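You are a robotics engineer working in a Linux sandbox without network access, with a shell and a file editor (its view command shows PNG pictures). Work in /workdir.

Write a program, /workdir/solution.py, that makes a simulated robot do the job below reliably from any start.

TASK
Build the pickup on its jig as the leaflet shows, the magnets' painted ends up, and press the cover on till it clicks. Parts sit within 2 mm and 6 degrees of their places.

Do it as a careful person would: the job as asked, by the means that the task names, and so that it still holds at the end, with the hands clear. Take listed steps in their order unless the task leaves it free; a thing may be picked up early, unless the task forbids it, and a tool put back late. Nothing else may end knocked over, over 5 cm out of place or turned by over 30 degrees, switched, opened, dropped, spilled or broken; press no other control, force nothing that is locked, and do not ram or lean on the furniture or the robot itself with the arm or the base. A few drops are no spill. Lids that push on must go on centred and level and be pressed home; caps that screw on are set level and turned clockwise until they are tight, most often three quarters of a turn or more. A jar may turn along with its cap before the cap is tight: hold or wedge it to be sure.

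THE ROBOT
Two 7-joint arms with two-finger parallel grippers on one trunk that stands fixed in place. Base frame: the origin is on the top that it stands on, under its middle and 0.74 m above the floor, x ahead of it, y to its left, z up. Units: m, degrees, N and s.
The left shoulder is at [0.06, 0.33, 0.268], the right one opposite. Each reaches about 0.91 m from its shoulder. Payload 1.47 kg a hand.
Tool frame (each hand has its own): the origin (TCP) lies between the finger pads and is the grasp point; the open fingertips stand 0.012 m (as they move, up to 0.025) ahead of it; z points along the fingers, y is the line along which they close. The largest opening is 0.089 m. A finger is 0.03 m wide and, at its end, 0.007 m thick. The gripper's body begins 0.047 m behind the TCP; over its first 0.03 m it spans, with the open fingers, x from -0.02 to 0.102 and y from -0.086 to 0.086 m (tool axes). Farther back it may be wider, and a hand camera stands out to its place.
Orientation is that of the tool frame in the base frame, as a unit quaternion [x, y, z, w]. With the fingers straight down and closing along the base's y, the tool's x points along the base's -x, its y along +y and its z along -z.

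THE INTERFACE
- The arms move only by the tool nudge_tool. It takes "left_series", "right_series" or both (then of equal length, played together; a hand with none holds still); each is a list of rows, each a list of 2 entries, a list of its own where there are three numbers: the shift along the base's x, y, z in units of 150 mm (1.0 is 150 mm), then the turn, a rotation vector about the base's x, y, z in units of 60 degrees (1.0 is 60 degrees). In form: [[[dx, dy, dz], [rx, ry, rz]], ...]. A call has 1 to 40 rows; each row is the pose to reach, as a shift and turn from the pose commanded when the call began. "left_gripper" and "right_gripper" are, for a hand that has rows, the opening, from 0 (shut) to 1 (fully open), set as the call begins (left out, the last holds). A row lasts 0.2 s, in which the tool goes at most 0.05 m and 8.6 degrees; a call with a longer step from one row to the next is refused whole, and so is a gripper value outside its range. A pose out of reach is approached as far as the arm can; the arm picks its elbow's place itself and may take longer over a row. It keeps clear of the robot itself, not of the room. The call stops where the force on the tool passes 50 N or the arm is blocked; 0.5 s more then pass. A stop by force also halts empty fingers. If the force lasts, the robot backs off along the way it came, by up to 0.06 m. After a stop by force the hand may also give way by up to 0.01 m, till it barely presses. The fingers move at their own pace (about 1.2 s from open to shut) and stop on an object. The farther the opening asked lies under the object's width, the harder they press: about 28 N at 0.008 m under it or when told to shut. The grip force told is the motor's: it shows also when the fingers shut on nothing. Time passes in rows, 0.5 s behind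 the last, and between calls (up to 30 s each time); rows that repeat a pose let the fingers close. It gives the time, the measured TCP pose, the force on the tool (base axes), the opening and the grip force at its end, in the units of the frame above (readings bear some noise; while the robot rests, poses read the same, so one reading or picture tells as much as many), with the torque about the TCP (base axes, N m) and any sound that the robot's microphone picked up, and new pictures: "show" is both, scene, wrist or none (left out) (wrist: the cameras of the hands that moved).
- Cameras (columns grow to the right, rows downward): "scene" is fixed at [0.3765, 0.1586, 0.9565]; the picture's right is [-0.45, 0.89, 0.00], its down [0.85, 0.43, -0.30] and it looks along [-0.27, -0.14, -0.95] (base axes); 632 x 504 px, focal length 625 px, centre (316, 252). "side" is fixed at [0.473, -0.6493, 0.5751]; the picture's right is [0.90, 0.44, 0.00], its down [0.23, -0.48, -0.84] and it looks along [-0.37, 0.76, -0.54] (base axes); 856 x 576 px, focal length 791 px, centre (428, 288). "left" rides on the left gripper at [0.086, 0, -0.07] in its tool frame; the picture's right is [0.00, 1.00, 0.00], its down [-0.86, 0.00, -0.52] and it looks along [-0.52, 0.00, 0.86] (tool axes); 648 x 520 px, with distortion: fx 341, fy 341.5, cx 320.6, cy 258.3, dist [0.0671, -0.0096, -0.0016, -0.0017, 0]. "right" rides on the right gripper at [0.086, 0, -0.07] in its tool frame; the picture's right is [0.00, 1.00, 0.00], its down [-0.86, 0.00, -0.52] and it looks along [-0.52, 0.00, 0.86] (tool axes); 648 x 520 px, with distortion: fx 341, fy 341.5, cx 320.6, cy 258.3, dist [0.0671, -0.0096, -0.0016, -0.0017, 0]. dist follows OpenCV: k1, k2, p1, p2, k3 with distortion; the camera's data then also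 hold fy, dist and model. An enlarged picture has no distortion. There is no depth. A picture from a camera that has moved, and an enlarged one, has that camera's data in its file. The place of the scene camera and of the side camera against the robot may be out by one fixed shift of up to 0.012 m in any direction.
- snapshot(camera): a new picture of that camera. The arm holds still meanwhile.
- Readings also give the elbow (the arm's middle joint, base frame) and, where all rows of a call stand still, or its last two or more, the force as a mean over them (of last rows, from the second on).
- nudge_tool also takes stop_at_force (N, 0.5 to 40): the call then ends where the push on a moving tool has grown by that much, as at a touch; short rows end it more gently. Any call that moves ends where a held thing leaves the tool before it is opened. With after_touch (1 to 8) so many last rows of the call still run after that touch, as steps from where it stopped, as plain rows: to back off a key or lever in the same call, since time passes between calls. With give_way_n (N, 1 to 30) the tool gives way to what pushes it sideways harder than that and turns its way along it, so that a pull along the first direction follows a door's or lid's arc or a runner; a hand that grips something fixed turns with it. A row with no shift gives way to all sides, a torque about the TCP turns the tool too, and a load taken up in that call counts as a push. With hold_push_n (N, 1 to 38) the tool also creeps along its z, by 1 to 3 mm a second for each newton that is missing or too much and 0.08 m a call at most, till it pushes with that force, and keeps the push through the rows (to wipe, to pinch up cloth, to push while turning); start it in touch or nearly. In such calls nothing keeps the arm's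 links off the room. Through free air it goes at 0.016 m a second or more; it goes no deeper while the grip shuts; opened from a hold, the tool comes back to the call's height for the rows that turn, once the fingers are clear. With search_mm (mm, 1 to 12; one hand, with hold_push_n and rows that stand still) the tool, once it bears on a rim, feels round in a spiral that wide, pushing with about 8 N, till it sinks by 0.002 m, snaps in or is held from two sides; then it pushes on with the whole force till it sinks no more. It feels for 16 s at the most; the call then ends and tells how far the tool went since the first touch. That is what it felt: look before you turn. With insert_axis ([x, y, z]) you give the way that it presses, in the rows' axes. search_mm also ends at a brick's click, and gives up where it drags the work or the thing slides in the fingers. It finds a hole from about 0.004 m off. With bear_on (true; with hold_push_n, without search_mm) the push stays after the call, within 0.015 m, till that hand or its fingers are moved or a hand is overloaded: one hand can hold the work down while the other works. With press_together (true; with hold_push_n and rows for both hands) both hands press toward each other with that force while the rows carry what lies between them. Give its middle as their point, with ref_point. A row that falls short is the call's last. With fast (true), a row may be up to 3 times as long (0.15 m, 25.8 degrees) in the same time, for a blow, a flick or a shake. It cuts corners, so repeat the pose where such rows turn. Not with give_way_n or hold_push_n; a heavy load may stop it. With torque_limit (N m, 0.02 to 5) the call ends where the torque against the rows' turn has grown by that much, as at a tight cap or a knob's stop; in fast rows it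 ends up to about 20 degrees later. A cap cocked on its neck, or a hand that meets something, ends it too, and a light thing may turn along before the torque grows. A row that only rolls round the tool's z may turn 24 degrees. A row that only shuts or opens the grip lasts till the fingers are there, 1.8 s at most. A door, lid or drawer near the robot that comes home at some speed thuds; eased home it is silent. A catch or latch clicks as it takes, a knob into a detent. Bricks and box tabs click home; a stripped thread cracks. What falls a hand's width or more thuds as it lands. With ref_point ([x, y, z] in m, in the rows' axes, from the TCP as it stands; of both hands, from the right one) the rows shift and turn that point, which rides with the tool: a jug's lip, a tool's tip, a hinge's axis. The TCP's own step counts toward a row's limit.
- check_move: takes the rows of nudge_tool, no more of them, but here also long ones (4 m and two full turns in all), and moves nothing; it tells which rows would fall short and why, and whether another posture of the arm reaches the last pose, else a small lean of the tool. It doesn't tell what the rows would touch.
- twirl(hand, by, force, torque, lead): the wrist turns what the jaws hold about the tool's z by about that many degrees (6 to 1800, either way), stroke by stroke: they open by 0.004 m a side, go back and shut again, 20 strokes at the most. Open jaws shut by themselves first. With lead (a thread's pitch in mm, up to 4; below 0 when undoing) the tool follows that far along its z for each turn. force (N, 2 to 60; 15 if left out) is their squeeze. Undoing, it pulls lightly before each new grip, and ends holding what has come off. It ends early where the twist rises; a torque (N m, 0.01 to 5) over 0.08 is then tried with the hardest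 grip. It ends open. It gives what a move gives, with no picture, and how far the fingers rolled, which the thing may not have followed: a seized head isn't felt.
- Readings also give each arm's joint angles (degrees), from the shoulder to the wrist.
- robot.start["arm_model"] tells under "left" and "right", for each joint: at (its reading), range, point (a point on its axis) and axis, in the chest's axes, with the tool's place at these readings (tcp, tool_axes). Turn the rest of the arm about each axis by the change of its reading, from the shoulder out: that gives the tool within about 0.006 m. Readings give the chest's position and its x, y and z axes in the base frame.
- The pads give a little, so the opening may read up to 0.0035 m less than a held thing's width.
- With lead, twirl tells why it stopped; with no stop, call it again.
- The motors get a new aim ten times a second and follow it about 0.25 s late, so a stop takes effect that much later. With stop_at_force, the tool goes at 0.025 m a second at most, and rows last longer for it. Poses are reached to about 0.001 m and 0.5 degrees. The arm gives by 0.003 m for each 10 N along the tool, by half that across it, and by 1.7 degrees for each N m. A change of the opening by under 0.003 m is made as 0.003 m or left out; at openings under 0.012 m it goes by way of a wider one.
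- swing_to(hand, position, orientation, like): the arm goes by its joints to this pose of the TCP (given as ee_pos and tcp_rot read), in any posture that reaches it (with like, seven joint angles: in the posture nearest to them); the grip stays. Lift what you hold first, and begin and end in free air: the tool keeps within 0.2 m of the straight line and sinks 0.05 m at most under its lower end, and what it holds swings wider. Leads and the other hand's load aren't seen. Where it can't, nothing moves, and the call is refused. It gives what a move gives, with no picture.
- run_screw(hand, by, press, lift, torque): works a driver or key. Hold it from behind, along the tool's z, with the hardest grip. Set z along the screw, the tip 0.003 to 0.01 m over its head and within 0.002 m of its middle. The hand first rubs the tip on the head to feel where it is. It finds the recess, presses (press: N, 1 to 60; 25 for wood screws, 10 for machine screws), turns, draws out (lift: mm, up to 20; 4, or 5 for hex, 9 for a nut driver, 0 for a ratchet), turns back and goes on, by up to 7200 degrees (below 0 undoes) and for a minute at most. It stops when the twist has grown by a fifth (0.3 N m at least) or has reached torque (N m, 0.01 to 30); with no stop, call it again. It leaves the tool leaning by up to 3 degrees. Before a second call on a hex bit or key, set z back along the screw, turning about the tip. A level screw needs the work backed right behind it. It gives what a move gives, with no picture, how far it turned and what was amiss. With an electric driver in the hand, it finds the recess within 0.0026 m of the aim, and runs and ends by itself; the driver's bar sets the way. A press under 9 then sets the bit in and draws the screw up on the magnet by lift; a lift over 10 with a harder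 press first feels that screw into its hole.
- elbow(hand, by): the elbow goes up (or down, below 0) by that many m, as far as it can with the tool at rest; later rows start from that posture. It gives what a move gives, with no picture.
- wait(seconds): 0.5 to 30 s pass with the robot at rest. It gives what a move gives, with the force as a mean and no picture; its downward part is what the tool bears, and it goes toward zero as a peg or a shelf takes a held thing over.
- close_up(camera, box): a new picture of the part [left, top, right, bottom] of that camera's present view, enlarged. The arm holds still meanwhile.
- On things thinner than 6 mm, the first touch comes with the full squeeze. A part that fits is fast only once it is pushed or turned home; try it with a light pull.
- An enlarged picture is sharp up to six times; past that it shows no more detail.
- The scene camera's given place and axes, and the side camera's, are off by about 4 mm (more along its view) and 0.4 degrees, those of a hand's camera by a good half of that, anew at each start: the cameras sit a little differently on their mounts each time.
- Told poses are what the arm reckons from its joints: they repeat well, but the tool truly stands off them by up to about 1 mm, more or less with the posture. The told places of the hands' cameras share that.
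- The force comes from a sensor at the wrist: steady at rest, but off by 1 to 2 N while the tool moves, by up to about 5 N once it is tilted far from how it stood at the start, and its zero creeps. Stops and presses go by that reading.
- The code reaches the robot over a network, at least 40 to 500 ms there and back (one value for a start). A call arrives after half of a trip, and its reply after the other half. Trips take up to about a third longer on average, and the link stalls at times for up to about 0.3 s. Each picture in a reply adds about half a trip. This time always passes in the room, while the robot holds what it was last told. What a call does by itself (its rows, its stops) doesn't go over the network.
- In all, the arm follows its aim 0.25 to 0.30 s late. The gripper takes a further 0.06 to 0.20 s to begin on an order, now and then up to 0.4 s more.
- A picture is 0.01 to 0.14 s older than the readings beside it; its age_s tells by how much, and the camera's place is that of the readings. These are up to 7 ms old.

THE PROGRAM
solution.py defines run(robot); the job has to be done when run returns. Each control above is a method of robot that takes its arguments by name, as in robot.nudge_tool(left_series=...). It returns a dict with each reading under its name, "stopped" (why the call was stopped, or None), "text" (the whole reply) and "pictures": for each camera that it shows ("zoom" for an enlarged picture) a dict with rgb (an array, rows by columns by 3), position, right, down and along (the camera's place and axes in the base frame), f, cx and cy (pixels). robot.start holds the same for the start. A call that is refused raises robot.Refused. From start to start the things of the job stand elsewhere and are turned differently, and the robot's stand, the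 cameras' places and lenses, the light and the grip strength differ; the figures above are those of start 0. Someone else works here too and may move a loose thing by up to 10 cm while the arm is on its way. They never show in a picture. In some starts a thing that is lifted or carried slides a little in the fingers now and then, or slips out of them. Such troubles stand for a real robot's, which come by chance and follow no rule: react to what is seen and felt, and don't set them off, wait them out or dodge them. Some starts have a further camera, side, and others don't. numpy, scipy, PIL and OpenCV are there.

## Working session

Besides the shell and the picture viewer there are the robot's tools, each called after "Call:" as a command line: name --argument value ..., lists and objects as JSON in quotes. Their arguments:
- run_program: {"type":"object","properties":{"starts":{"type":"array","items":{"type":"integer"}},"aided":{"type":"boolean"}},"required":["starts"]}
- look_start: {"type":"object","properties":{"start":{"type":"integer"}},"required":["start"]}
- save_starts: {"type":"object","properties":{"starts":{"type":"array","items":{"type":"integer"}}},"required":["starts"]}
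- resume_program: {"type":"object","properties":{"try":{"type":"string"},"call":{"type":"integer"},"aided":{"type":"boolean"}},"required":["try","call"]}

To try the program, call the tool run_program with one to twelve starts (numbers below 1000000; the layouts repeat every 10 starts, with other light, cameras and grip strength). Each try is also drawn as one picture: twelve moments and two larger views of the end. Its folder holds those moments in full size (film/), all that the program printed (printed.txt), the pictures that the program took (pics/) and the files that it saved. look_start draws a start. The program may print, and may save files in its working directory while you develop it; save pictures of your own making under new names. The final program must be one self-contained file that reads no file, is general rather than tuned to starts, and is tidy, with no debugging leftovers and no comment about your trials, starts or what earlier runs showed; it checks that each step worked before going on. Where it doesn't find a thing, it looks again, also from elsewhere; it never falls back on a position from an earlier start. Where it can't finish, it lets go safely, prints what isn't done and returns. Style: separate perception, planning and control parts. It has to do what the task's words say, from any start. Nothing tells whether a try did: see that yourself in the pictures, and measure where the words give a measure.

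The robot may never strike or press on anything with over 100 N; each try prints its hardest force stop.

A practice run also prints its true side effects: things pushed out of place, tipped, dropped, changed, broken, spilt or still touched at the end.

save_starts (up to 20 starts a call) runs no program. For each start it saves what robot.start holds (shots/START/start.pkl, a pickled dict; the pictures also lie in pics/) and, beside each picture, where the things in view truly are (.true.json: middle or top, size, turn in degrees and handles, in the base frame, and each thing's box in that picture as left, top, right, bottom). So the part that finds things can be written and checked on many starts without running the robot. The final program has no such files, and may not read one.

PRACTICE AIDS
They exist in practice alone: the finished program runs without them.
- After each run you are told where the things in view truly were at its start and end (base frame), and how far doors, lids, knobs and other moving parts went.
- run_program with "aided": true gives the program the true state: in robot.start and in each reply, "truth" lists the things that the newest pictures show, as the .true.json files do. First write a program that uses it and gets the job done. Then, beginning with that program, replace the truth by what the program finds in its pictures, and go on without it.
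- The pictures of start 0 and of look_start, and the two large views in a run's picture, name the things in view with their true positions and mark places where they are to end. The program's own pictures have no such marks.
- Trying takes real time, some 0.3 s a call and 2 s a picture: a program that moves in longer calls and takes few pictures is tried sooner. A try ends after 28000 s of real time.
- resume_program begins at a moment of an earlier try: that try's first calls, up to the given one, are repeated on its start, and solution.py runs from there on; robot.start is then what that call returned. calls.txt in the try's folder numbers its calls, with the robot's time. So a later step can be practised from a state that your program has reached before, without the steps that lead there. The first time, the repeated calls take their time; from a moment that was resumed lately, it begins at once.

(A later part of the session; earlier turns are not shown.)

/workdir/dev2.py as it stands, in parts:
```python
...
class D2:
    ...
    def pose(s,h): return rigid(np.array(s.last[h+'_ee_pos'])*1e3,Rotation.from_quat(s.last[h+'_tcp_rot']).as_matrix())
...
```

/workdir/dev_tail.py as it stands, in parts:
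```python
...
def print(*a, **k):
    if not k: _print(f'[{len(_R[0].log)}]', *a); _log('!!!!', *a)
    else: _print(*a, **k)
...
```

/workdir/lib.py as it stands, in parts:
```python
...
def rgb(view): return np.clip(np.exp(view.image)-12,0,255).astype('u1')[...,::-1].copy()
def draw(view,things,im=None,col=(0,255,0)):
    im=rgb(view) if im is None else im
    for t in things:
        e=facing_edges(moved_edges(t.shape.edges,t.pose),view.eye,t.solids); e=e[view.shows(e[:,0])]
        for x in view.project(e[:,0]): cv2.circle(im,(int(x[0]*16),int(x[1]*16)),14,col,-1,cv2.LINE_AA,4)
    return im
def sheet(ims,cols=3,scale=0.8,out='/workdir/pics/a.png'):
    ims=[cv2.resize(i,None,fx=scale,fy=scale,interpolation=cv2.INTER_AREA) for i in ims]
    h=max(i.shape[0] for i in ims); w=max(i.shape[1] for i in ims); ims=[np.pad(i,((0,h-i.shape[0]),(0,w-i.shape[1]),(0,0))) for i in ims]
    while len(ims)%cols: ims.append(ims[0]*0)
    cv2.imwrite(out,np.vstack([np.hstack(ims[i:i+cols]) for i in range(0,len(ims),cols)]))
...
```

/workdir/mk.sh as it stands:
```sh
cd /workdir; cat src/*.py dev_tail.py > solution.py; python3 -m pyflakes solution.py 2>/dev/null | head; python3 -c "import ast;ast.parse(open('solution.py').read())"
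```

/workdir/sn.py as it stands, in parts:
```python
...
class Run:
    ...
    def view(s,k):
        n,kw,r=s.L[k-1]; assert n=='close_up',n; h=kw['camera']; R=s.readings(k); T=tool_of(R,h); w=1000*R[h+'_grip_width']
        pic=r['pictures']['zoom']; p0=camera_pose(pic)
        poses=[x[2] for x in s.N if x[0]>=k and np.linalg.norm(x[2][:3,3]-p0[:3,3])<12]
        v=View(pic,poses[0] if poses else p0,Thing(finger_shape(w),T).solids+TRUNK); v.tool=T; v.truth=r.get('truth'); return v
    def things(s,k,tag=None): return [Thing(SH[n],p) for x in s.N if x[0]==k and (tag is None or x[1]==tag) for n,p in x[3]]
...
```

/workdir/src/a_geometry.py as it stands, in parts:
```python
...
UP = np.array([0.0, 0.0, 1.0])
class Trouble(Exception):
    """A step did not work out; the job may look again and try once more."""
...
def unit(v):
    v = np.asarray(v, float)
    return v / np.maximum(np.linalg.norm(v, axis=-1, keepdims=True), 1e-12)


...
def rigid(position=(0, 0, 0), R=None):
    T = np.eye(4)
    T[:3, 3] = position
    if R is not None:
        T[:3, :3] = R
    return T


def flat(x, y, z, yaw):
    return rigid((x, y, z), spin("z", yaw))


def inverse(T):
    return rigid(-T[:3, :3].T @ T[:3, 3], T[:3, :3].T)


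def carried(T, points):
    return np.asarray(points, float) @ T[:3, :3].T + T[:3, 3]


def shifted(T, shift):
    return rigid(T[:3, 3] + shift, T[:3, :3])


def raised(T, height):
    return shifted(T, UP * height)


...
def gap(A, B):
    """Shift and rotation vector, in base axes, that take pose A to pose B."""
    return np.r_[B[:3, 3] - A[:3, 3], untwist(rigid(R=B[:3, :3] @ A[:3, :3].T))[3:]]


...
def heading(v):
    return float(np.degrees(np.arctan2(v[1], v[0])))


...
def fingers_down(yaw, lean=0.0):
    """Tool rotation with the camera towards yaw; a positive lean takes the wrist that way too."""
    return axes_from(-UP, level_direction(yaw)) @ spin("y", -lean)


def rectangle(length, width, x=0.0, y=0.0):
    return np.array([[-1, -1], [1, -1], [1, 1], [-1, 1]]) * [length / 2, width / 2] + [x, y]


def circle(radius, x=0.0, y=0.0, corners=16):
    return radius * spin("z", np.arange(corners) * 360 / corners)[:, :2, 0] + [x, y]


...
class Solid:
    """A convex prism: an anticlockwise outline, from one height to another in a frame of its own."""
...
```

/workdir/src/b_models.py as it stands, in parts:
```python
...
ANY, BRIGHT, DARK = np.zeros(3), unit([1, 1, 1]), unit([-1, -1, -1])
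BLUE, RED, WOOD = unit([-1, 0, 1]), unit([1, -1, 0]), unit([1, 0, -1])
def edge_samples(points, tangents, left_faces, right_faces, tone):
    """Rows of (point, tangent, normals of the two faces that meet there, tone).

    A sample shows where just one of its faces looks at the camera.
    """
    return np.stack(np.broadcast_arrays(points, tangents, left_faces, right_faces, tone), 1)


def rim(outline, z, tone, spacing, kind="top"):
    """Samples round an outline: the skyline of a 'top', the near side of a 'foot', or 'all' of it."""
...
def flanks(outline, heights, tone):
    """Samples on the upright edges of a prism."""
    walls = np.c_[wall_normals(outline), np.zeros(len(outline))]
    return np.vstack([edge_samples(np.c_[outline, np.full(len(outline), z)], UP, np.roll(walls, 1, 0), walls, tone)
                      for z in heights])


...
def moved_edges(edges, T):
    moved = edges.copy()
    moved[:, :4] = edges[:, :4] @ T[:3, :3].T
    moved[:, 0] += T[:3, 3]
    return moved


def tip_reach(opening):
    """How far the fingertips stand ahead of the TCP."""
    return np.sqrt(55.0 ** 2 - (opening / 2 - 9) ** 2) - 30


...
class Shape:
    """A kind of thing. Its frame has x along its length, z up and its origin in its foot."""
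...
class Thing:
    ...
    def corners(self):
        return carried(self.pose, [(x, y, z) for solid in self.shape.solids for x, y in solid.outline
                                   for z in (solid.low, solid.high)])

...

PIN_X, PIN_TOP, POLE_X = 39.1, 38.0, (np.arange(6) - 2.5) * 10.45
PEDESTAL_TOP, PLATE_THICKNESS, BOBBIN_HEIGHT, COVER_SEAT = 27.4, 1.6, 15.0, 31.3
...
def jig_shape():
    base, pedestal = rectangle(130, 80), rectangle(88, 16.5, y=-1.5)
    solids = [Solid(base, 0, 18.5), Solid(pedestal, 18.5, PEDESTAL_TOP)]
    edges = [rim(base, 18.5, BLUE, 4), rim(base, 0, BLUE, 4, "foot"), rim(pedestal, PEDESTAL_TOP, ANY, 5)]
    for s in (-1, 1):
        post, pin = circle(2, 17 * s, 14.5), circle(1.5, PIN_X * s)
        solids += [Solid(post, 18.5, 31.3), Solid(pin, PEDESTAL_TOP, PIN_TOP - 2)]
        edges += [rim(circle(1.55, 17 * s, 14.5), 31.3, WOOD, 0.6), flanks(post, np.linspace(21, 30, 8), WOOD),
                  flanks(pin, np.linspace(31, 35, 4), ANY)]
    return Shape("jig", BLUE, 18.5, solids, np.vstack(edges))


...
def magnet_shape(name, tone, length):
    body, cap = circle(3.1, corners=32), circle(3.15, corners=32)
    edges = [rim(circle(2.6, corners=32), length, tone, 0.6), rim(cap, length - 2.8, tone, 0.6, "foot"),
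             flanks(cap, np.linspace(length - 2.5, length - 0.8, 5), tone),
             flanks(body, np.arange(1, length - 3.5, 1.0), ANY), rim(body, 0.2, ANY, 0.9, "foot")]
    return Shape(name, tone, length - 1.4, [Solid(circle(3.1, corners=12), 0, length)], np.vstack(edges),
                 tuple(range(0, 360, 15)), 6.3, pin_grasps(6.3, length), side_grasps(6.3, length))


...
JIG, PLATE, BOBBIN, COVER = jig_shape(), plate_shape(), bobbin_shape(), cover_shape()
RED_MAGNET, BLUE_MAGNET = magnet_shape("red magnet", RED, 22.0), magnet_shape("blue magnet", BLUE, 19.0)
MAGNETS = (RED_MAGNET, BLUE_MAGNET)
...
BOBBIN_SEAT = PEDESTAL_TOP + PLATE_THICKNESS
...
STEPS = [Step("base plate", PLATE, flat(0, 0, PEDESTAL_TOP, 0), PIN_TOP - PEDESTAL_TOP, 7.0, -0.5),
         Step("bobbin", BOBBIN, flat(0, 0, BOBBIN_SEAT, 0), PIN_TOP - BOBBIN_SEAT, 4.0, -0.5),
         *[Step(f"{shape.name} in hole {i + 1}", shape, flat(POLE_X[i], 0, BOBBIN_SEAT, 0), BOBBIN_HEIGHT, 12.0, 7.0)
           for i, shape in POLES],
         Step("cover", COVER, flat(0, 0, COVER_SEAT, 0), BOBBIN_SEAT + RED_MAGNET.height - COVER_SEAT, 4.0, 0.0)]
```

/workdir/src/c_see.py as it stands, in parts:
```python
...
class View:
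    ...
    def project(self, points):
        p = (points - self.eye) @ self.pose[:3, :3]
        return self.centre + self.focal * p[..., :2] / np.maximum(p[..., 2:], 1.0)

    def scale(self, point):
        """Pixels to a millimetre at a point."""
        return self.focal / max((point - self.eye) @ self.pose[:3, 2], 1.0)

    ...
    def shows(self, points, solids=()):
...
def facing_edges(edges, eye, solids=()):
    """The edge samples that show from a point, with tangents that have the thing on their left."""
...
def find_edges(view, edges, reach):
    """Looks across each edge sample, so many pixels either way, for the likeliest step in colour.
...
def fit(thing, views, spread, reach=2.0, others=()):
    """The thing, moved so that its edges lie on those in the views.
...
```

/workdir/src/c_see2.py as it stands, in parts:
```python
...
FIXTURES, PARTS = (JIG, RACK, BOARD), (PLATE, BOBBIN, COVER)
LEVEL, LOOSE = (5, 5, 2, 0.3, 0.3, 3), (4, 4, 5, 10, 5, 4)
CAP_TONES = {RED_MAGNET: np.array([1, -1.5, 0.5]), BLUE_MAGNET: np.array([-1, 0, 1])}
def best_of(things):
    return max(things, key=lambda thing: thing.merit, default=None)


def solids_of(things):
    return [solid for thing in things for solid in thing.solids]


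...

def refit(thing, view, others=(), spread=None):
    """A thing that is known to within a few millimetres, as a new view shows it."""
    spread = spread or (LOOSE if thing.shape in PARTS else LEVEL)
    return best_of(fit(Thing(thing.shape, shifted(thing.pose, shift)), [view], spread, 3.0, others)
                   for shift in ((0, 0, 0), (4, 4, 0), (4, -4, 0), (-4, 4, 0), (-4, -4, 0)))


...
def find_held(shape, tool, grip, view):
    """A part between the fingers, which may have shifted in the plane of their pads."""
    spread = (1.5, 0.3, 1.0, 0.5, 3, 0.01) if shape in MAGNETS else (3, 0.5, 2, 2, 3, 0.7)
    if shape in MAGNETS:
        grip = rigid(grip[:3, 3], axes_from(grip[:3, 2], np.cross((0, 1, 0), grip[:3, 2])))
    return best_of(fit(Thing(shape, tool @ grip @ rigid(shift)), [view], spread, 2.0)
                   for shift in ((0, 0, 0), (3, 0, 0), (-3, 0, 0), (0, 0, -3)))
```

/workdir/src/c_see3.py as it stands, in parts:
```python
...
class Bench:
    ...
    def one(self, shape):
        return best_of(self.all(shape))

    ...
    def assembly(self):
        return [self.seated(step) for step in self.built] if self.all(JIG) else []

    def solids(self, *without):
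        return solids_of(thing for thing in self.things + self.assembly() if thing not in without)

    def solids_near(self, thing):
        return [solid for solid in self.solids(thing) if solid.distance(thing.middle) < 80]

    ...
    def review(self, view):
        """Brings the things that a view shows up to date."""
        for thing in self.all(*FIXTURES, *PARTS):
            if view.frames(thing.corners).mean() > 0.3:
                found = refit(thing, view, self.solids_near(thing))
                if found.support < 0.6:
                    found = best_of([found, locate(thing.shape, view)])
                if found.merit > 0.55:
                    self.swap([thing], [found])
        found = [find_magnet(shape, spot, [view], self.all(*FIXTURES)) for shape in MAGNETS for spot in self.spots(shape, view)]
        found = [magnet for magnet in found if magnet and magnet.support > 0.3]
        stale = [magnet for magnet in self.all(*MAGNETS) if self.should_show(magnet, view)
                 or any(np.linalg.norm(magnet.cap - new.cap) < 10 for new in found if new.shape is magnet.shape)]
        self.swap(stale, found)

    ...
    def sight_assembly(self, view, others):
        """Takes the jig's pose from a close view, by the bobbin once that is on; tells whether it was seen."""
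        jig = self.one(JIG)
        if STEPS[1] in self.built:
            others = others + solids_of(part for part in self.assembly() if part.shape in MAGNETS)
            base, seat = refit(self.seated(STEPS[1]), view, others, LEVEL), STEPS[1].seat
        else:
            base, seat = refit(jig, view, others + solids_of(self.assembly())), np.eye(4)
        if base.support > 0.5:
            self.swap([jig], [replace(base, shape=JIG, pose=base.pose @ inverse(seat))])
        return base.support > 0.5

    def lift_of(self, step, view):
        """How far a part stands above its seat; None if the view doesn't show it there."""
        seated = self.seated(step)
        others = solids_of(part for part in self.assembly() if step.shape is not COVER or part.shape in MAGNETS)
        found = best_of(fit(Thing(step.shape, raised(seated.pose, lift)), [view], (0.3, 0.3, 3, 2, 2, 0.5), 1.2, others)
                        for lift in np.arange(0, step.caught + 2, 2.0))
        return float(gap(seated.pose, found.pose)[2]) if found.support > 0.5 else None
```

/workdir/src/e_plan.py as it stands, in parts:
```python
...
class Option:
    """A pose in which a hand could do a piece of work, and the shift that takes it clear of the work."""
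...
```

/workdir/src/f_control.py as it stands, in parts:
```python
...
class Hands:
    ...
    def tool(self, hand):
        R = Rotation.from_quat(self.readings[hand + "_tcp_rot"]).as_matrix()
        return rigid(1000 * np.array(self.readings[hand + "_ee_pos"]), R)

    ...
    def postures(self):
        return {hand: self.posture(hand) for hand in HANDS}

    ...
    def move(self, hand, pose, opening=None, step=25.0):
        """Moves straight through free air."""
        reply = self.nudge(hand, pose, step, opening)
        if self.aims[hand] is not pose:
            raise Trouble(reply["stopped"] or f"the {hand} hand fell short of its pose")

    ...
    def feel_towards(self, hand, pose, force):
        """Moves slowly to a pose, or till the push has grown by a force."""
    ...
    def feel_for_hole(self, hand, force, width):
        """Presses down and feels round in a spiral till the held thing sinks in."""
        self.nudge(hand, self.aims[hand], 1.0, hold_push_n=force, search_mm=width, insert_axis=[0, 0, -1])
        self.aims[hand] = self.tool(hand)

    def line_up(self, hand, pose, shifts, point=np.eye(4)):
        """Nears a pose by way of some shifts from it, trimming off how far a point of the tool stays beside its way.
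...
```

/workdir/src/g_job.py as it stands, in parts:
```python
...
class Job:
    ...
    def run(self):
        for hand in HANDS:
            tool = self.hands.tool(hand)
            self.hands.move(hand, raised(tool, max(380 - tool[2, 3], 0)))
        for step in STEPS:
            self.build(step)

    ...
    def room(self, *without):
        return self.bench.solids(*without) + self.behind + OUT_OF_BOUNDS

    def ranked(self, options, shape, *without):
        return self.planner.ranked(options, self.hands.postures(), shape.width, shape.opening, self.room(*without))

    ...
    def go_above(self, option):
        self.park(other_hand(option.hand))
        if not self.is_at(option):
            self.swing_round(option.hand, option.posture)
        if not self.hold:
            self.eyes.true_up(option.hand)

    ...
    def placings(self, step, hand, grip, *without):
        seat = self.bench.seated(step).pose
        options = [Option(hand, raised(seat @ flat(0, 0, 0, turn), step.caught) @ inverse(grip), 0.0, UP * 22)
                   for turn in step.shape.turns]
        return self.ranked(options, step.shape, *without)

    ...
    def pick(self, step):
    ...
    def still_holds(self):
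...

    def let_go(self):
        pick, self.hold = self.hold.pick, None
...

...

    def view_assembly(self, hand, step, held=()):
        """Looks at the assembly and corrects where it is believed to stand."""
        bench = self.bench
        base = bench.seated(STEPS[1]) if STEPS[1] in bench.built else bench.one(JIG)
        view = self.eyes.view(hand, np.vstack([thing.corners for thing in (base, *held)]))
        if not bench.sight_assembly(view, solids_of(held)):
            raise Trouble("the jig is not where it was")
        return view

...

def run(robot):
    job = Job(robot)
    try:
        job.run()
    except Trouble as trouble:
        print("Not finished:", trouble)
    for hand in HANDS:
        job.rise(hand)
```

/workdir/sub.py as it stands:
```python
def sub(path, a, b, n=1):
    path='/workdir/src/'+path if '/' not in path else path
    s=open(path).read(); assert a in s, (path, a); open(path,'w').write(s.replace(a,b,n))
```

View /workdir/pics/a.png

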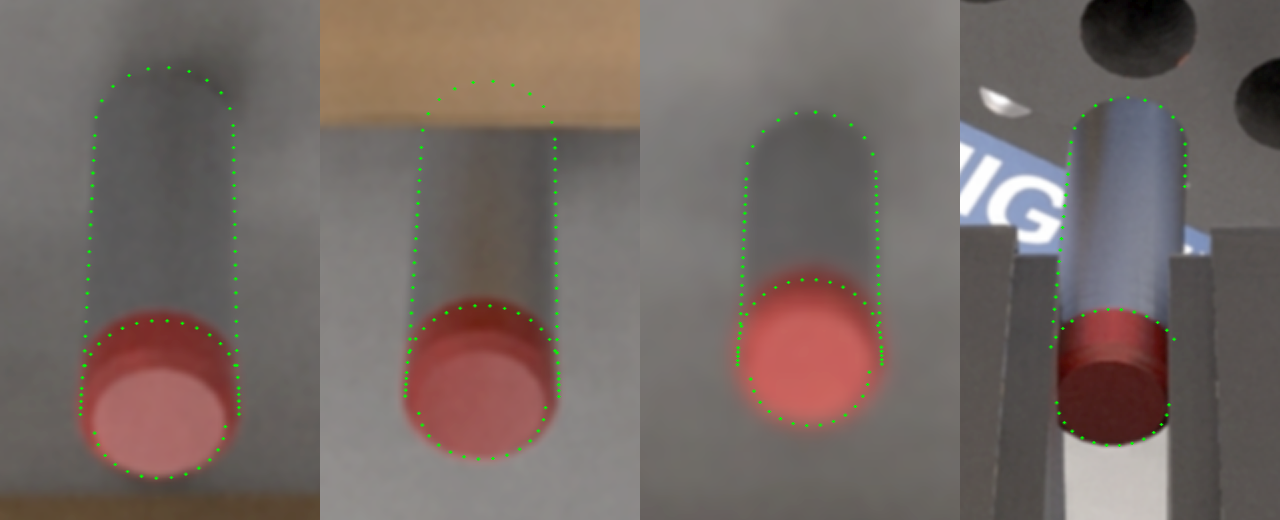

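```bash
cd /workdir && python3 - <<'E'
from sub import sub
sub('b_models.py','''    edges = [rim(circle(2.6, corners=32), length, tone, 0.6), rim(cap, length - 2.8, tone, 0.6, "foot"),
             flanks(cap, np.linspace(length - 2.5, length - 0.8, 5), tone),
             flanks(body, np.arange(1, length - 3.5, 1.0), ANY), rim(body, 0.2, ANY, 0.9, "foot")]''','''    edges = [rim(body, length - 0.45, tone, 0.6), rim(cap, length - 3.5, tone, 0.6, "foot"),
             flanks(cap, np.linspace(length - 3.2, length - 0.8, 5), tone),
             flanks(body, np.arange(1, length - 4, 1.0), ANY), rim(body, 0.2, ANY, 0.9, "foot")]''')
sub('b_models.py','''    edges = [rim(base, 18.5, BLUE, 4), rim(base, 0, BLUE, 4, "foot"), rim(pedestal, PEDESTAL_TOP, ANY, 5)]
''','''    edges = [rim(base, 18.5, BLUE, 4), rim(base, 0, BLUE, 4, "foot"), rim(base, 18.3, BRIGHT, 4, "foot"),
             rim(pedestal, PEDESTAL_TOP, ANY, 3), rim(pedestal, PEDESTAL_TOP - 0.2, BRIGHT, 3, "foot")]
''')
E
cat > t12.py <<'E'
exec(open('sn.py').read().split("if __name__")[0])
R=Run('018'); ims=[]
ks=sorted({x[0] for x in R.N if x[1]=='jig'})
for k in ks:
    v=R.view(k); T=R.things(k,'jig'); held=R.things(k,'held'); built=T[1:]
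    if k<204 and not held: built=[Thing(PLATE,T[0].pose@STEPS[0].seat)]
    if 220<k<240: built=built+[Thing(BOBBIN,T[0].pose@STEPS[1].seat)]
    out=[]
    for dx,dy in ((0,0),(3,-3),(-2,4)):
        j=refit(Thing(JIG,flat(167+dx,30+dy,0,-90)),v,solids_of(held+built),(5,5,1.5,0.15,0.15,3)); out.append(f'{j.pose[:3,3]} {j.support:.2f}/{j.sight:.2f}')
    s=''
    for st in STEPS[:3]:
        if any(b.shape is st.shape for b in built) and not(st.shape is PLATE and k>220) or (st.shape is RED_MAGNET and k>290):
            b=fit(Thing(st.shape,j.pose@st.seat),[v],(5,5,3,0.15,0.15,3) if st.shape not in MAGNETS else (0.2,0.2,3,.1,.1,.1),1.5,solids_of(held+([] if st.shape not in MAGNETS else built))); s+=f' {st.name[:6]} {(b.pose@inverse(st.seat))[:3,3]} {b.support:.2f}'
    print(k,round(heading(v.tool[:3,0])),' | '.join(out),s)
    if k in (37,53,224,284): ims.append(draw(v,[j]))
sheet(ims,2,1)
E
python3 t12.py
```

```text
37 -90 [166.73  30.85   0.19] 0.83/0.44 | [166.73  30.85   0.19] 0.83/0.44 | [166.73  30.85   0.19] 0.83/0.44 
39 -90 [166.73  30.34   0.43] 0.77/0.37 | [166.73  30.34   0.43] 0.78/0.37 | [166.73  30.34   0.43] 0.79/0.37 
41 -90 [167.13  31.07   0.45] 0.72/0.42 | [167.13  31.07   0.45] 0.72/0.42 | [167.12  31.07   0.45] 0.71/0.42 
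47 -90 [167.11  31.33   0.13] 0.69/0.54 | [167.11  31.33   0.13] 0.71/0.54 | [167.11  30.79   0.16] 0.69/0.55  base p [167.22  29.74   1.58] 0.95
53 -90 [166.79  30.72   0.31] 0.74/0.54 | [166.79  30.72   0.32] 0.74/0.54 | [166.79  30.72   0.31] 0.74/0.54  base p [166.77  29.95   1.84] 0.95
59 -90 [166.95  30.83   0.24] 0.79/0.54 | [166.95  30.83   0.23] 0.79/0.54 | [166.95  30.83   0.23] 0.79/0.54  base p [166.86  30.5    1.7 ] 0.97
90 90 [166.78  29.51   0.32] 0.75/0.45 | [166.78  29.51   0.32] 0.75/0.45 | [166.78  29.52   0.31] 0.75/0.45 
92 90 [166.77  29.61   0.38] 0.83/0.47 | [166.77  29.61   0.38] 0.83/0.47 | [166.77  29.61   0.38] 0.78/0.47 
98 90 [166.61  29.41   0.14] 0.75/0.65 | [166.61  29.42   0.13] 0.75/0.65 | [166.61  29.42   0.13] 0.76/0.65  base p [166.41  30.28   0.98] 0.92
106 90 [166.74  29.25   0.09] 0.73/0.53 | [166.74  29.25   0.09] 0.72/0.53 | [166.74  29.25   0.09] 0.73/0.53  base p [166.66  30.5    1.27] 0.97
112 90 [166.68  29.32  -0.05] 0.74/0.53 | [166.68  29.32  -0.06] 0.74/0.53 | [166.68  29.32  -0.06] 0.74/0.53  base p [166.61  30.61   1.21] 0.98
146 90 [166.96  30.02   0.49] 0.85/0.50 | [166.96  30.02   0.5 ] 0.85/0.50 | [166.96  30.02   0.5 ] 0.85/0.50 
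152 90 [166.71  29.5    0.42] 0.69/0.66 | [166.71  29.5    0.42] 0.69/0.66 | [166.71  29.5    0.41] 0.68/0.66  base p [167.04  30.01   1.11] 0.92
160 90 [166.66  29.15   0.02] 0.73/0.53 | [166.65  29.15   0.02] 0.73/0.53 | [166.66  29.15   0.02] 0.73/0.53  base p [167.02  30.36   1.24] 0.99
166 90 [166.7   29.56  -0.12] 0.74/0.53 | [166.71  29.56  -0.12] 0.74/0.53 | [166.71  29.55  -0.12] 0.74/0.53  base p [167.    30.65   1.09] 0.97
198 90 [166.85  30.15   0.42] 0.82/0.50 | [166.85  30.15   0.42] 0.82/0.50 | [166.86  30.15   0.42] 0.81/0.50 
204 90 [166.93  29.63   0.51] 0.54/0.88 | [166.93  29.64   0.51] 0.55/0.88 | [166.93  29.64   0.51] 0.54/0.88 
218 90 [166.79  29.1    0.28] 0.82/0.40 | [166.79  29.1    0.28] 0.82/0.40 | [166.79  29.1    0.28] 0.82/0.40  base p [166.71  29.76   0.46] 0.87
224 90 [166.69  29.23   0.24] 0.81/0.54 | [166.69  29.23   0.24] 0.80/0.54 | [166.69  29.24   0.22] 0.80/0.54  bobbin [167.    30.21   1.26] 0.81
232 90 [166.52  29.32   0.12] 0.74/0.50 | [166.52  29.32   0.12] 0.75/0.50 | [166.52  29.33   0.1 ] 0.73/0.50  bobbin [166.57  30.16   1.18] 0.83
250 15 [166.23  30.47   0.38] 0.62/0.30 | [166.26  30.52   0.41] 0.59/0.30 | [166.22  30.44   0.36] 0.60/0.30  bobbin [166.46  30.25   0.66] 0.96
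256 15 [165.93  30.5    0.01] 0.68/0.33 | [165.8   30.56  -0.14] 0.66/0.32 | [166.06  30.49   0.19] 0.59/0.33  bobbin [166.18  30.42   0.49] 0.95
284 30 [166.56  30.23   0.02] 0.63/0.29 | [166.54  30.22  -0.02] 0.61/0.28 | [166.61  30.23   0.06] 0.64/0.29  bobbin [166.7   30.25   0.45] 0.96
286 30 [166.47  30.63  -0.37] 0.58/0.28 | [166.43  30.7   -0.43] 0.54/0.28 | [166.52  30.67  -0.3 ] 0.61/0.28  bobbin [166.64  30.64   0.07] 0.94
292 30 [166.23  30.48  -0.54] 0.63/0.29 | [166.2  30.5  -0.6] 0.63/0.29 | [166.43  30.42  -0.24] 0.55/0.29  bobbin [166.18  30.8    0.4 ] 0.93 red ma [166.35  30.92   0.21] 1.00
300 -90 [166.97  31.49  -0.53] 0.68/0.37 | [166.97  31.49  -0.53] 0.67/0.37 | [166.97  31.49  -0.53] 0.69/0.37  bobbin [166.51  31.39   0.48] 0.86 red ma [166.47  31.3    0.34] 1.00
306 -90 [166.82  31.16  -0.56] 0.71/0.37 | [166.82  31.16  -0.56] 0.70/0.37 | [166.82  31.16  -0.56] 0.70/0.37  bobbin [166.37  30.99   0.49] 0.85 red ma [166.29  31.     0.31] 1.00
```

```bash
cd /workdir && cat > t13.py <<'E'
exec(open('sn.py').read().split("if __name__")[0])
R=Run('018'); ims=[]
for k in (53,106,204):
    v=R.view(k); T=R.things(k,'jig')
    b=fit(Thing(PLATE,flat(167,30,0,-90)@STEPS[0].seat),[v],(5,5,3,0.15,0.15,3),2); j=Thing(JIG,b.pose@inverse(STEPS[0].seat)); print(j.pose[:3,3])
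    z=2
    big=cv2.resize(rgb(v),None,fx=z,fy=z,interpolation=cv2.INTER_CUBIC); big=np.clip(255*(big/255.)**0.7,0,255).astype('u1')
    e=facing_edges(moved_edges(JIG.edges,j.pose),v.eye,j.solids); e=e[v.shows(e[:,0],b.solids)]
    for x in (v.project(e[:,0])+0.5)*z-0.5: cv2.circle(big,(int(x[0]*16),int(x[1]*16)),20,(0,255,0),-1,cv2.LINE_AA,4)
    ims.append(big[:520])
sheet(ims,1,1.0)
E
python3 t13.py
```

```text
[166.75  29.94   1.84]
[166.7   30.47   1.26]
[166.93  30.2    1.24]
```

View /workdir/pics/a.png

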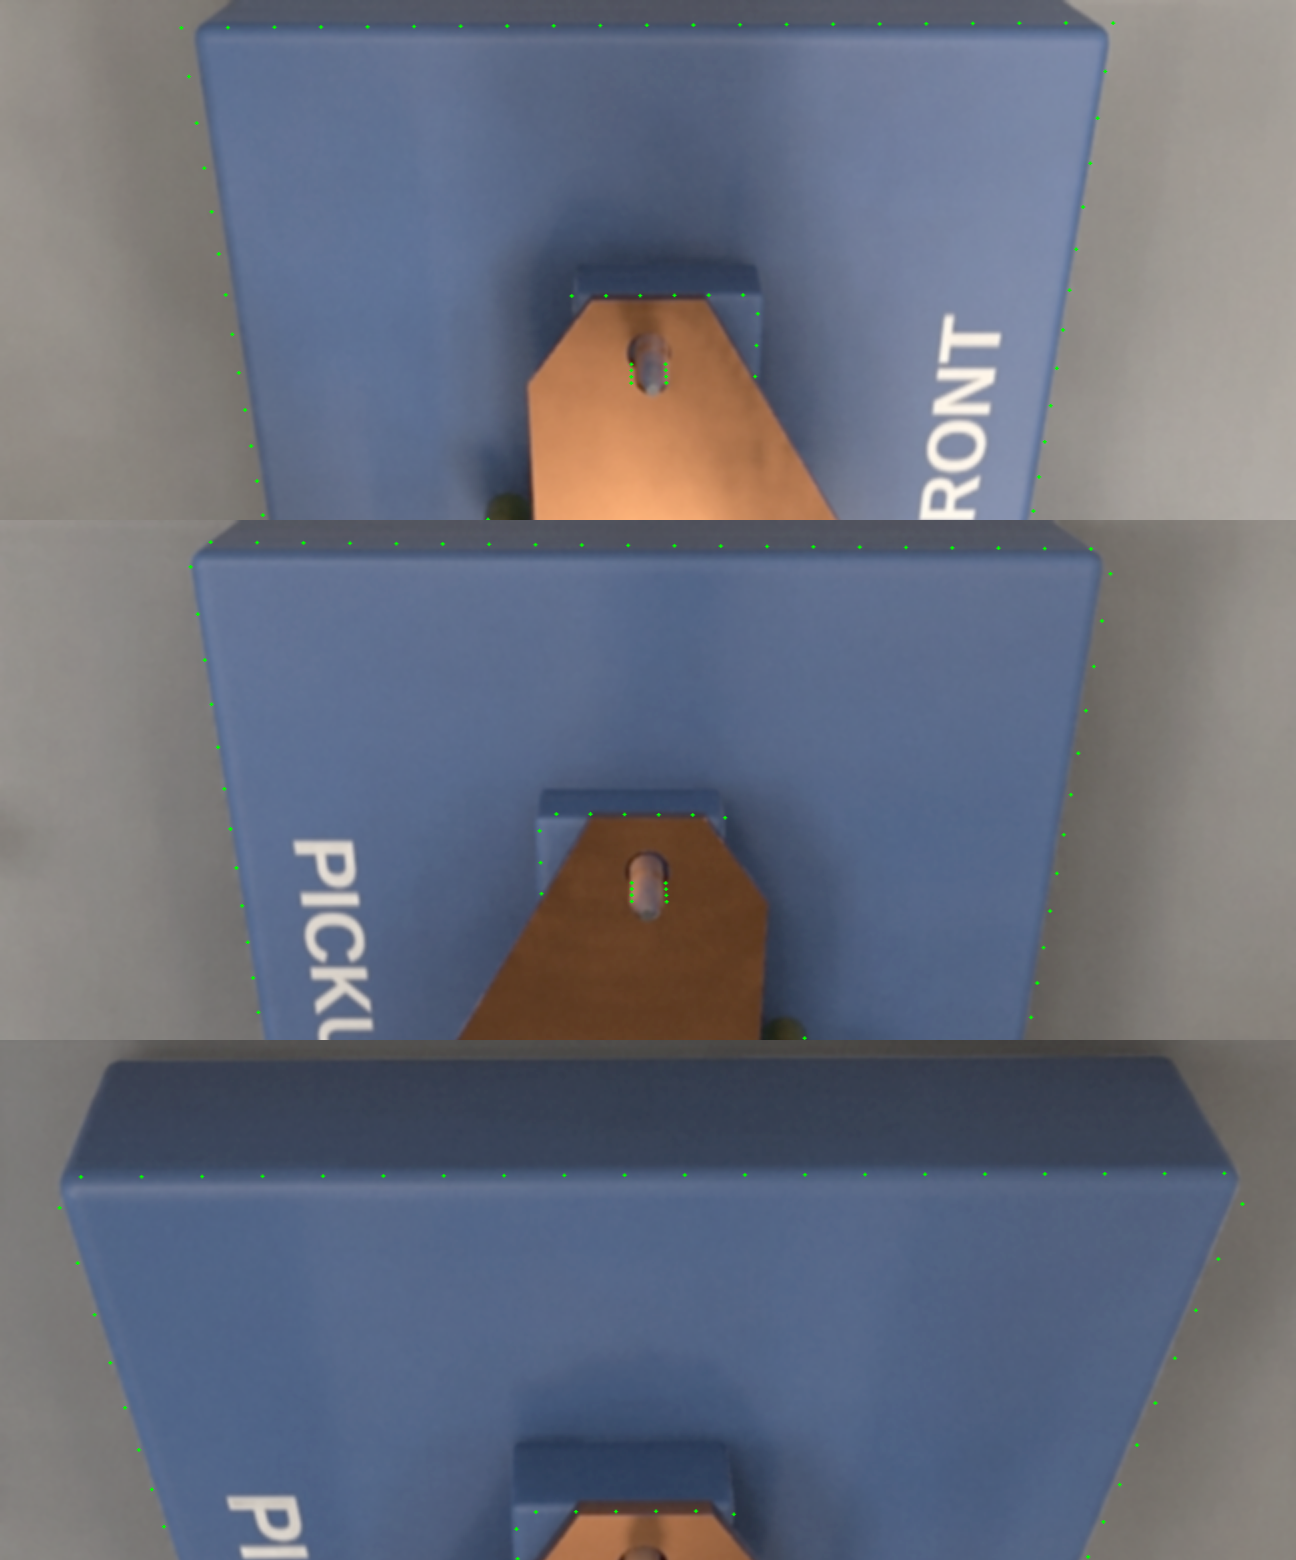

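```bash
cd /workdir && cat > t14.py <<'E'
exec(open('sn.py').read().split("if __name__")[0])
from scipy.optimize import least_squares
R=Run('018'); D=[]
for k in sorted({x[0] for x in R.N if x[1]=='jig'}):
    v=R.view(k); held=R.things(k,'held')
    if k<205 and held: continue
    st=STEPS[0] if k<220 else STEPS[1]
    b=fit(Thing(st.shape,flat(166.7,30.3,0.5,-90)@st.seat),[v],(5,5,3,0.15,0.15,3),2,solids_of(held)); D.append((k,v,b.pose@inverse(st.seat),solids_of(held+[b])))
P0=dict(L=130,W=80,z=18.5,Lc=130,Wc=80,Lf=130,Wf=80,pl=88,pw=16.5,py=-1.5,postx=17,posty=14.5,postz=31.3,pinx=39.1)
def build(p):
    ped=rectangle(p['pl'],p['pw'],y=p['py'])
    def r(o,z,tone,n,kind='top'): return rim(o,z,tone,np.linalg.norm(np.roll(o,-1,0)-o,axis=1).sum()/(n+0.5),kind)
    def rr(o,z,tone,kind='top'):
        out=[]
        for a,b in zip(o,np.roll(o,-1,0)):
            t=np.r_[unit(b-a),0]; w=np.cross(t,UP); n=20 if abs(t[0])>.5 else 12
            out.append(edge_samples(np.c_[np.linspace(a,b,n+2)[1:-1],np.full(n,z)],t,*{'top':(UP,w),'foot':(w,-UP)}[kind],tone))
        return np.vstack(out)
    E=[rr(rectangle(p['L'],p['W']),p['z'],BLUE),rr(rectangle(p['Lf'],p['Wf']),0,BLUE,'foot'),rr(rectangle(p['Lc'],p['Wc']),p['z'],BRIGHT,'foot'),rr(ped,PEDESTAL_TOP,ANY),rr(ped,PEDESTAL_TOP-.2,BRIGHT,'foot')]
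    for s in(-1,1):
        E+=[rim(circle(1.55,p['postx']*s,p['posty']),p['postz'],WOOD,.6),flanks(circle(2,p['postx']*s,p['posty']),np.linspace(21,30,8),WOOD),flanks(circle(1.5,p['pinx']*s),np.linspace(31,35,4),ANY)]
    return np.vstack(E)
keys=list(P0); x=np.r_[list(P0.values()),np.zeros(3*len(D))]
for reach in (1.5,1.0,0.6):
    pairs=[]
    for i,(k,v,T,oc) in enumerate(D):
        T2=shifted(T,x[len(keys)+3*i:][:3]); E=moved_edges(build(dict(zip(keys,x))),T2)
        l,r=((E[:,c]*(v.eye-E[:,0])).sum(1)>0 for c in (2,3)); E[r,1]*=-1
        ok=(l!=r)&v.shows(E[:,0],oc+[Solid(s.outline*0.98,s.low,s.high-1.5,T2) for s in JIG.solids[:2]])
        sc=v.scale(T[:3,3]); px,inw,tr,_=find_edges(v,E[ok],reach*sc); pairs.append((ok,px,inw/sc,tr))
    def res(x):
        E=build(dict(zip(keys,x)))[:,0]; out=[(x[:len(keys)]-list(P0.values()))/3*.2,x[len(keys):]/0.25*.2*3]
        for i,((k,v,T,oc),(ok,px,inw,tr)) in enumerate(zip(D,pairs)):
            out.append(((v.project(carried(shifted(T,x[len(keys)+3*i:][:3]),E[ok]))-px)*inw).sum(1)*tr)
        return np.concatenate(out)
    x=least_squares(res,x,loss='cauchy',f_scale=0.3).x; print({k:round(v,2) for k,v in zip(keys,x)},np.median(np.abs(res(x))))
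print(x[len(keys):].reshape(-1,3).T)
E
python3 t14.py
```

```text
{'L': np.float64(135.38), 'W': np.float64(79.86), 'z': np.float64(17.7), 'Lc': np.float64(128.56), 'Wc': np.float64(79.65), 'Lf': np.float64(130.0), 'Wf': np.float64(80.08), 'pl': np.float64(87.67), 'pw': np.float64(16.39), 'py': np.float64(-1.61), 'postx': np.float64(17.09), 'posty': np.float64(14.61), 'postz': np.float64(30.52), 'pinx': np.float64(38.95)} 0.1951563813061557
{'L': np.float64(135.84), 'W': np.float64(79.89), 'z': np.float64(17.62), 'Lc': np.float64(128.26), 'Wc': np.float64(79.63), 'Lf': np.float64(130.0), 'Wf': np.float64(80.12), 'pl': np.float64(87.58), 'pw': np.float64(16.53), 'py': np.float64(-1.56), 'postx': np.float64(17.1), 'posty': np.float64(14.61), 'postz': np.float64(30.61), 'pinx': np.float64(38.89)} 0.18686969533073344
{'L': np.float64(135.85), 'W': np.float64(79.9), 'z': np.float64(17.6), 'Lc': np.float64(128.25), 'Wc': np.float64(79.63), 'Lf': np.float64(130.0), 'Wf': np.float64(80.13), 'pl': np.float64(87.56), 'pw': np.float64(16.48), 'py': np.float64(-1.58), 'postx': np.float64(17.08), 'posty': np.float64(14.63), 'postz': np.float64(30.6), 'pinx': np.float64(38.89)} 0.17236980283772094
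[[-0.24 -0.08 -0.02  0.06 -0.12 -0.14 -0.41 -0.5  -0.48 -0.06 -0.06 -0.43 -0.2  -0.01 -0.04  0.04  0.03  0.03  0.43  0.44]
 [ 0.22 -0.11 -0.64  0.06 -0.1  -0.11  0.01 -0.16 -0.04  0.07  0.26 -0.08  0.03  0.02  0.04  0.17  0.15 -0.24 -0.01  0.  ]
 [-0.1  -0.16 -0.07 -0.03  0.   -0.    0.06 -0.01  0.    0.05  0.57  0.09  0.13  0.88  0.85  0.98  0.98  0.04  0.01  0.  ]]
```

```bash
cd /workdir && python3 - <<'E'
from sub import sub
sub('b_models.py','''    base, pedestal = rectangle(130, 80), rectangle(88, 16.5, y=-1.5)
    solids = [Solid(base, 0, 18.5), Solid(pedestal, 18.5, PEDESTAL_TOP)]
    edges = [rim(base, 18.5, BLUE, 4), rim(base, 0, BLUE, 4, "foot"), rim(base, 18.3, BRIGHT, 4, "foot"),
''','''    base, pedestal = rectangle(130, 80), rectangle(87.6, 16.5, y=-1.5)
    solids = [Solid(base, 0, 17.8), Solid(pedestal, 17.8, PEDESTAL_TOP)]
    edges = [rim(base, 17.6, BLUE, 4), rim(base, 0, BLUE, 4, "foot"), rim(rectangle(128.4, 79.6), 17.6, BRIGHT, 4, "foot"),
''')
sub('b_models.py','circle(2, 17 * s, 14.5)','circle(2, 17 * s, 14.6)')
sub('b_models.py','Solid(post, 18.5, 31.3)','Solid(post, 17.8, 30.8)')
sub('b_models.py','rim(circle(1.55, 17 * s, 14.5), 31.3, WOOD, 0.6)','rim(circle(1.55, 17 * s, 14.6), 30.6, WOOD, 0.6)')
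sub('b_models.py','Shape("jig", BLUE, 18.5,','Shape("jig", BLUE, 17.6,')
sub('b_models.py','= 39.1, 38.0,','= 39.0, 38.0,')
sub('b_models.py','BOBBIN_HEIGHT, 12.0, 7.0)','BOBBIN_HEIGHT, 11.5, 7.0)')
sub('c_see2.py','''LEVEL, LOOSE = (5, 5, 2, 0.3, 0.3, 3), (4, 4, 5, 10, 5, 4)''','''LEVEL, LOOSE = (5, 5, 2, 0.15, 0.15, 3), (4, 4, 5, 10, 5, 4)''')
sub('c_see2.py','''def refit(thing, view, others=(), spread=None):
    """A thing that is known to within a few millimetres, as a new view shows it."""
    spread = spread or (LOOSE if thing.shape in PARTS else LEVEL)
    return best_of(fit(Thing(thing.shape, shifted(thing.pose, shift)), [view], spread, 3.0, others)
''','''def refit(thing, view, others=(), height=None):
    """A thing that is known to within a few millimetres, as a new view shows it; level if its height is given."""
    pose, spread = thing.pose, LOOSE
    if height is not None:
        pose, spread = flat(*pose[:2, 3], height, heading(pose[:3, 0])), LEVEL
    return best_of(fit(Thing(thing.shape, shifted(pose, shift)), [view], spread, 3.0, others)
''')
sub('c_see2.py','spread = (1.5, 0.3, 1.0, 0.5, 3, 0.01)','spread = (1.5, 0.3, 0.3, 0.5, 3, 0.01)')
sub('c_see2.py','''                   for shift in ((0, 0, 0), (3, 0, 0), (-3, 0, 0), (0, 0, -3)))''','''                   for shift in ((0, 0, 0), (3, 0, 0), (-3, 0, 0)))''')
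sub('c_see3.py','found = refit(thing, view, self.solids_near(thing))','found = refit(thing, view, self.solids_near(thing), 0.0 if thing.shape in FIXTURES else None)')
sub('c_see3.py','refit(self.seated(STEPS[1]), view, others, LEVEL)','refit(self.seated(STEPS[1]), view, others, BOBBIN_SEAT)')
sub('c_see3.py','refit(jig, view, others + solids_of(self.assembly()))','refit(jig, view, others + solids_of(self.assembly()), 0.0)')
sub('c_see3.py','''        found = best_of(fit(Thing(step.shape, raised(seated.pose, lift)), [view], (0.3, 0.3, 3, 2, 2, 0.5), 1.2, others)
                        for lift in np.arange(0, step.caught + 2, 2.0))
''','''        found = max((fit(Thing(step.shape, raised(seated.pose, lift)), [view], (0.3, 0.3, 3, 2, 2, 0.5), 1.2, others)
                     for lift in np.arange(0, step.caught + 2, 2.0)), key=lambda part: part.support)
''')
s=open('src/g_job.py').read()
a=s.index('    def view_assembly'); b=s.index('def run(robot)')
s=s[:a]+'''    def view_assembly(self, hand, step, held=None):
        """Looks at the assembly and corrects where it is believed to stand."""
        bench = self.bench
        base = bench.seated(STEPS[1]) if STEPS[1] in bench.built else bench.one(JIG)
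        view = self.eyes.view(hand, np.vstack([base.corners, (held or bench.seated(step)).corners]))
        if not bench.sight_assembly(view, (held or bench.seated(step)).solids):
            raise Trouble("the jig is not where it was")
        return view

    def sight_held(self, step):
        """Measures the assembly and the held part in one picture; gives the tool pose that seats the part."""
        hand = self.hold.pick.hand
        tool = self.hands.tool(hand)
        view = self.view_assembly(hand, step, Thing(step.shape, tool @ self.hold.grip))
        held = find_held(step.shape, tool, self.hold.grip, view)
        if held.support < 0.4:
            raise Trouble("it can't be made out between the fingers")
        self.hold.grip = inverse(tool) @ held.pose
        seat = self.bench.seated(step).pose
        return min((seat @ flat(0, 0, 0, turn) @ inverse(self.hold.grip) for turn in step.shape.turns),
                   key=lambda pose: np.linalg.norm(gap(tool, pose)[3:]))

    def place(self, step):
        hands, hand = self.hands, self.hold.pick.hand
        option = next(self.placings(step, hand, self.hold.grip), None)
        if not option:
            raise Trouble("the hand can't bring it to its place")
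        self.go_above(option)
        goal = raised(option.tool, -step.caught)
        sighting = max(thing.corners[:, 2].max() for thing in [self.bench.one(JIG)] + self.bench.assembly()) + 7 - step.seat[2, 3]
        for _ in range(3):
            hands.move(hand, raised(goal, sighting))
            goal, before = self.sight_held(step), goal
            way = gap(before, goal)
            if np.linalg.norm(way[:3]) < 2.5 and np.linalg.norm(way[3:]) < 2:
                break
        self.insert(step, goal)
        self.let_go()
        hands.move(hand, raised(hands.aims[hand], 24), step=10.0)
        self.see_home(step, hand)

    def insert(self, step, goal):
        """Lowers the held part on to its pins or into its hole, by touch."""
        hands, hand = self.hands, self.hold.pick.hand

        def lift():
            return gap(goal, hands.tool(hand))[2]

        aim = hands.line_up(hand, goal, [UP * (step.mouth + 4), UP * (step.mouth + 2)], self.hold.grip)
        hands.feel_towards(hand, raised(aim, step.aim), 8 if step.shape is COVER else 4)
        if lift() > step.caught and step.shape in MAGNETS:
            hands.feel_for_hole(hand, 6, 3.5)
        if lift() > step.caught + 1 or not self.still_holds():
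            raise Trouble(f"it stays {lift():.1f} mm above its seat")

    def see_home(self, step, hand):
        """Sees that a part that was let go sits in its place, and presses on it where that is needed."""
        lift = self.bench.lift_of(step, self.view_assembly(hand, step))
        if lift is not None and (lift > -1.5 or step.shape is COVER):
            lift = self.press(step)
        if lift is None:
            raise Trouble("it is not in its place")
        if lift > 1.5:
            raise Trouble(f"it stands {lift:.1f} mm proud")

    def press(self, step):
        """Presses a part down with the fingertips; gives the lift at which they felt it stay."""
        hands, seated = self.hands, self.bench.seated(step)
        opening, force = (10.0, 30) if step.shape is COVER else (0.0, 6)
        offsets = (0, -4, 4) if step.shape in MAGNETS else (0,)
        options = [Option(hand, seated.pose @ rigid((0, 0, step.shape.height + tip_reach(opening) + 1), fingers_down(turn))
                          @ rigid((0, offset, 0)), abs(offset), UP * 20)
                   for hand in HANDS for turn in {0, 180, *step.shape.turns} for offset in offsets]
        option = next(self.planner.ranked(options, hands.postures(), opening, opening, self.room()), None)
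        if not option:
            raise Trouble("no hand can press on it")
        hand = option.hand
        self.go_above(option)
        hands.move(hand, option.close, opening)
        aim = hands.line_up(hand, option.tool, [UP * (step.caught + 4), UP * (step.caught + 2)])
        hands.feel_towards(hand, raised(aim, -8 - force / 2), force)
        lift = gap(option.tool, hands.tool(hand))[2] + 1
        hands.move(hand, raised(aim, 24), step=10.0)
        return lift


'''+s[b:]
open('src/g_job.py','w').write(s)
E
sh mk.sh
```

```text
(no output)
```

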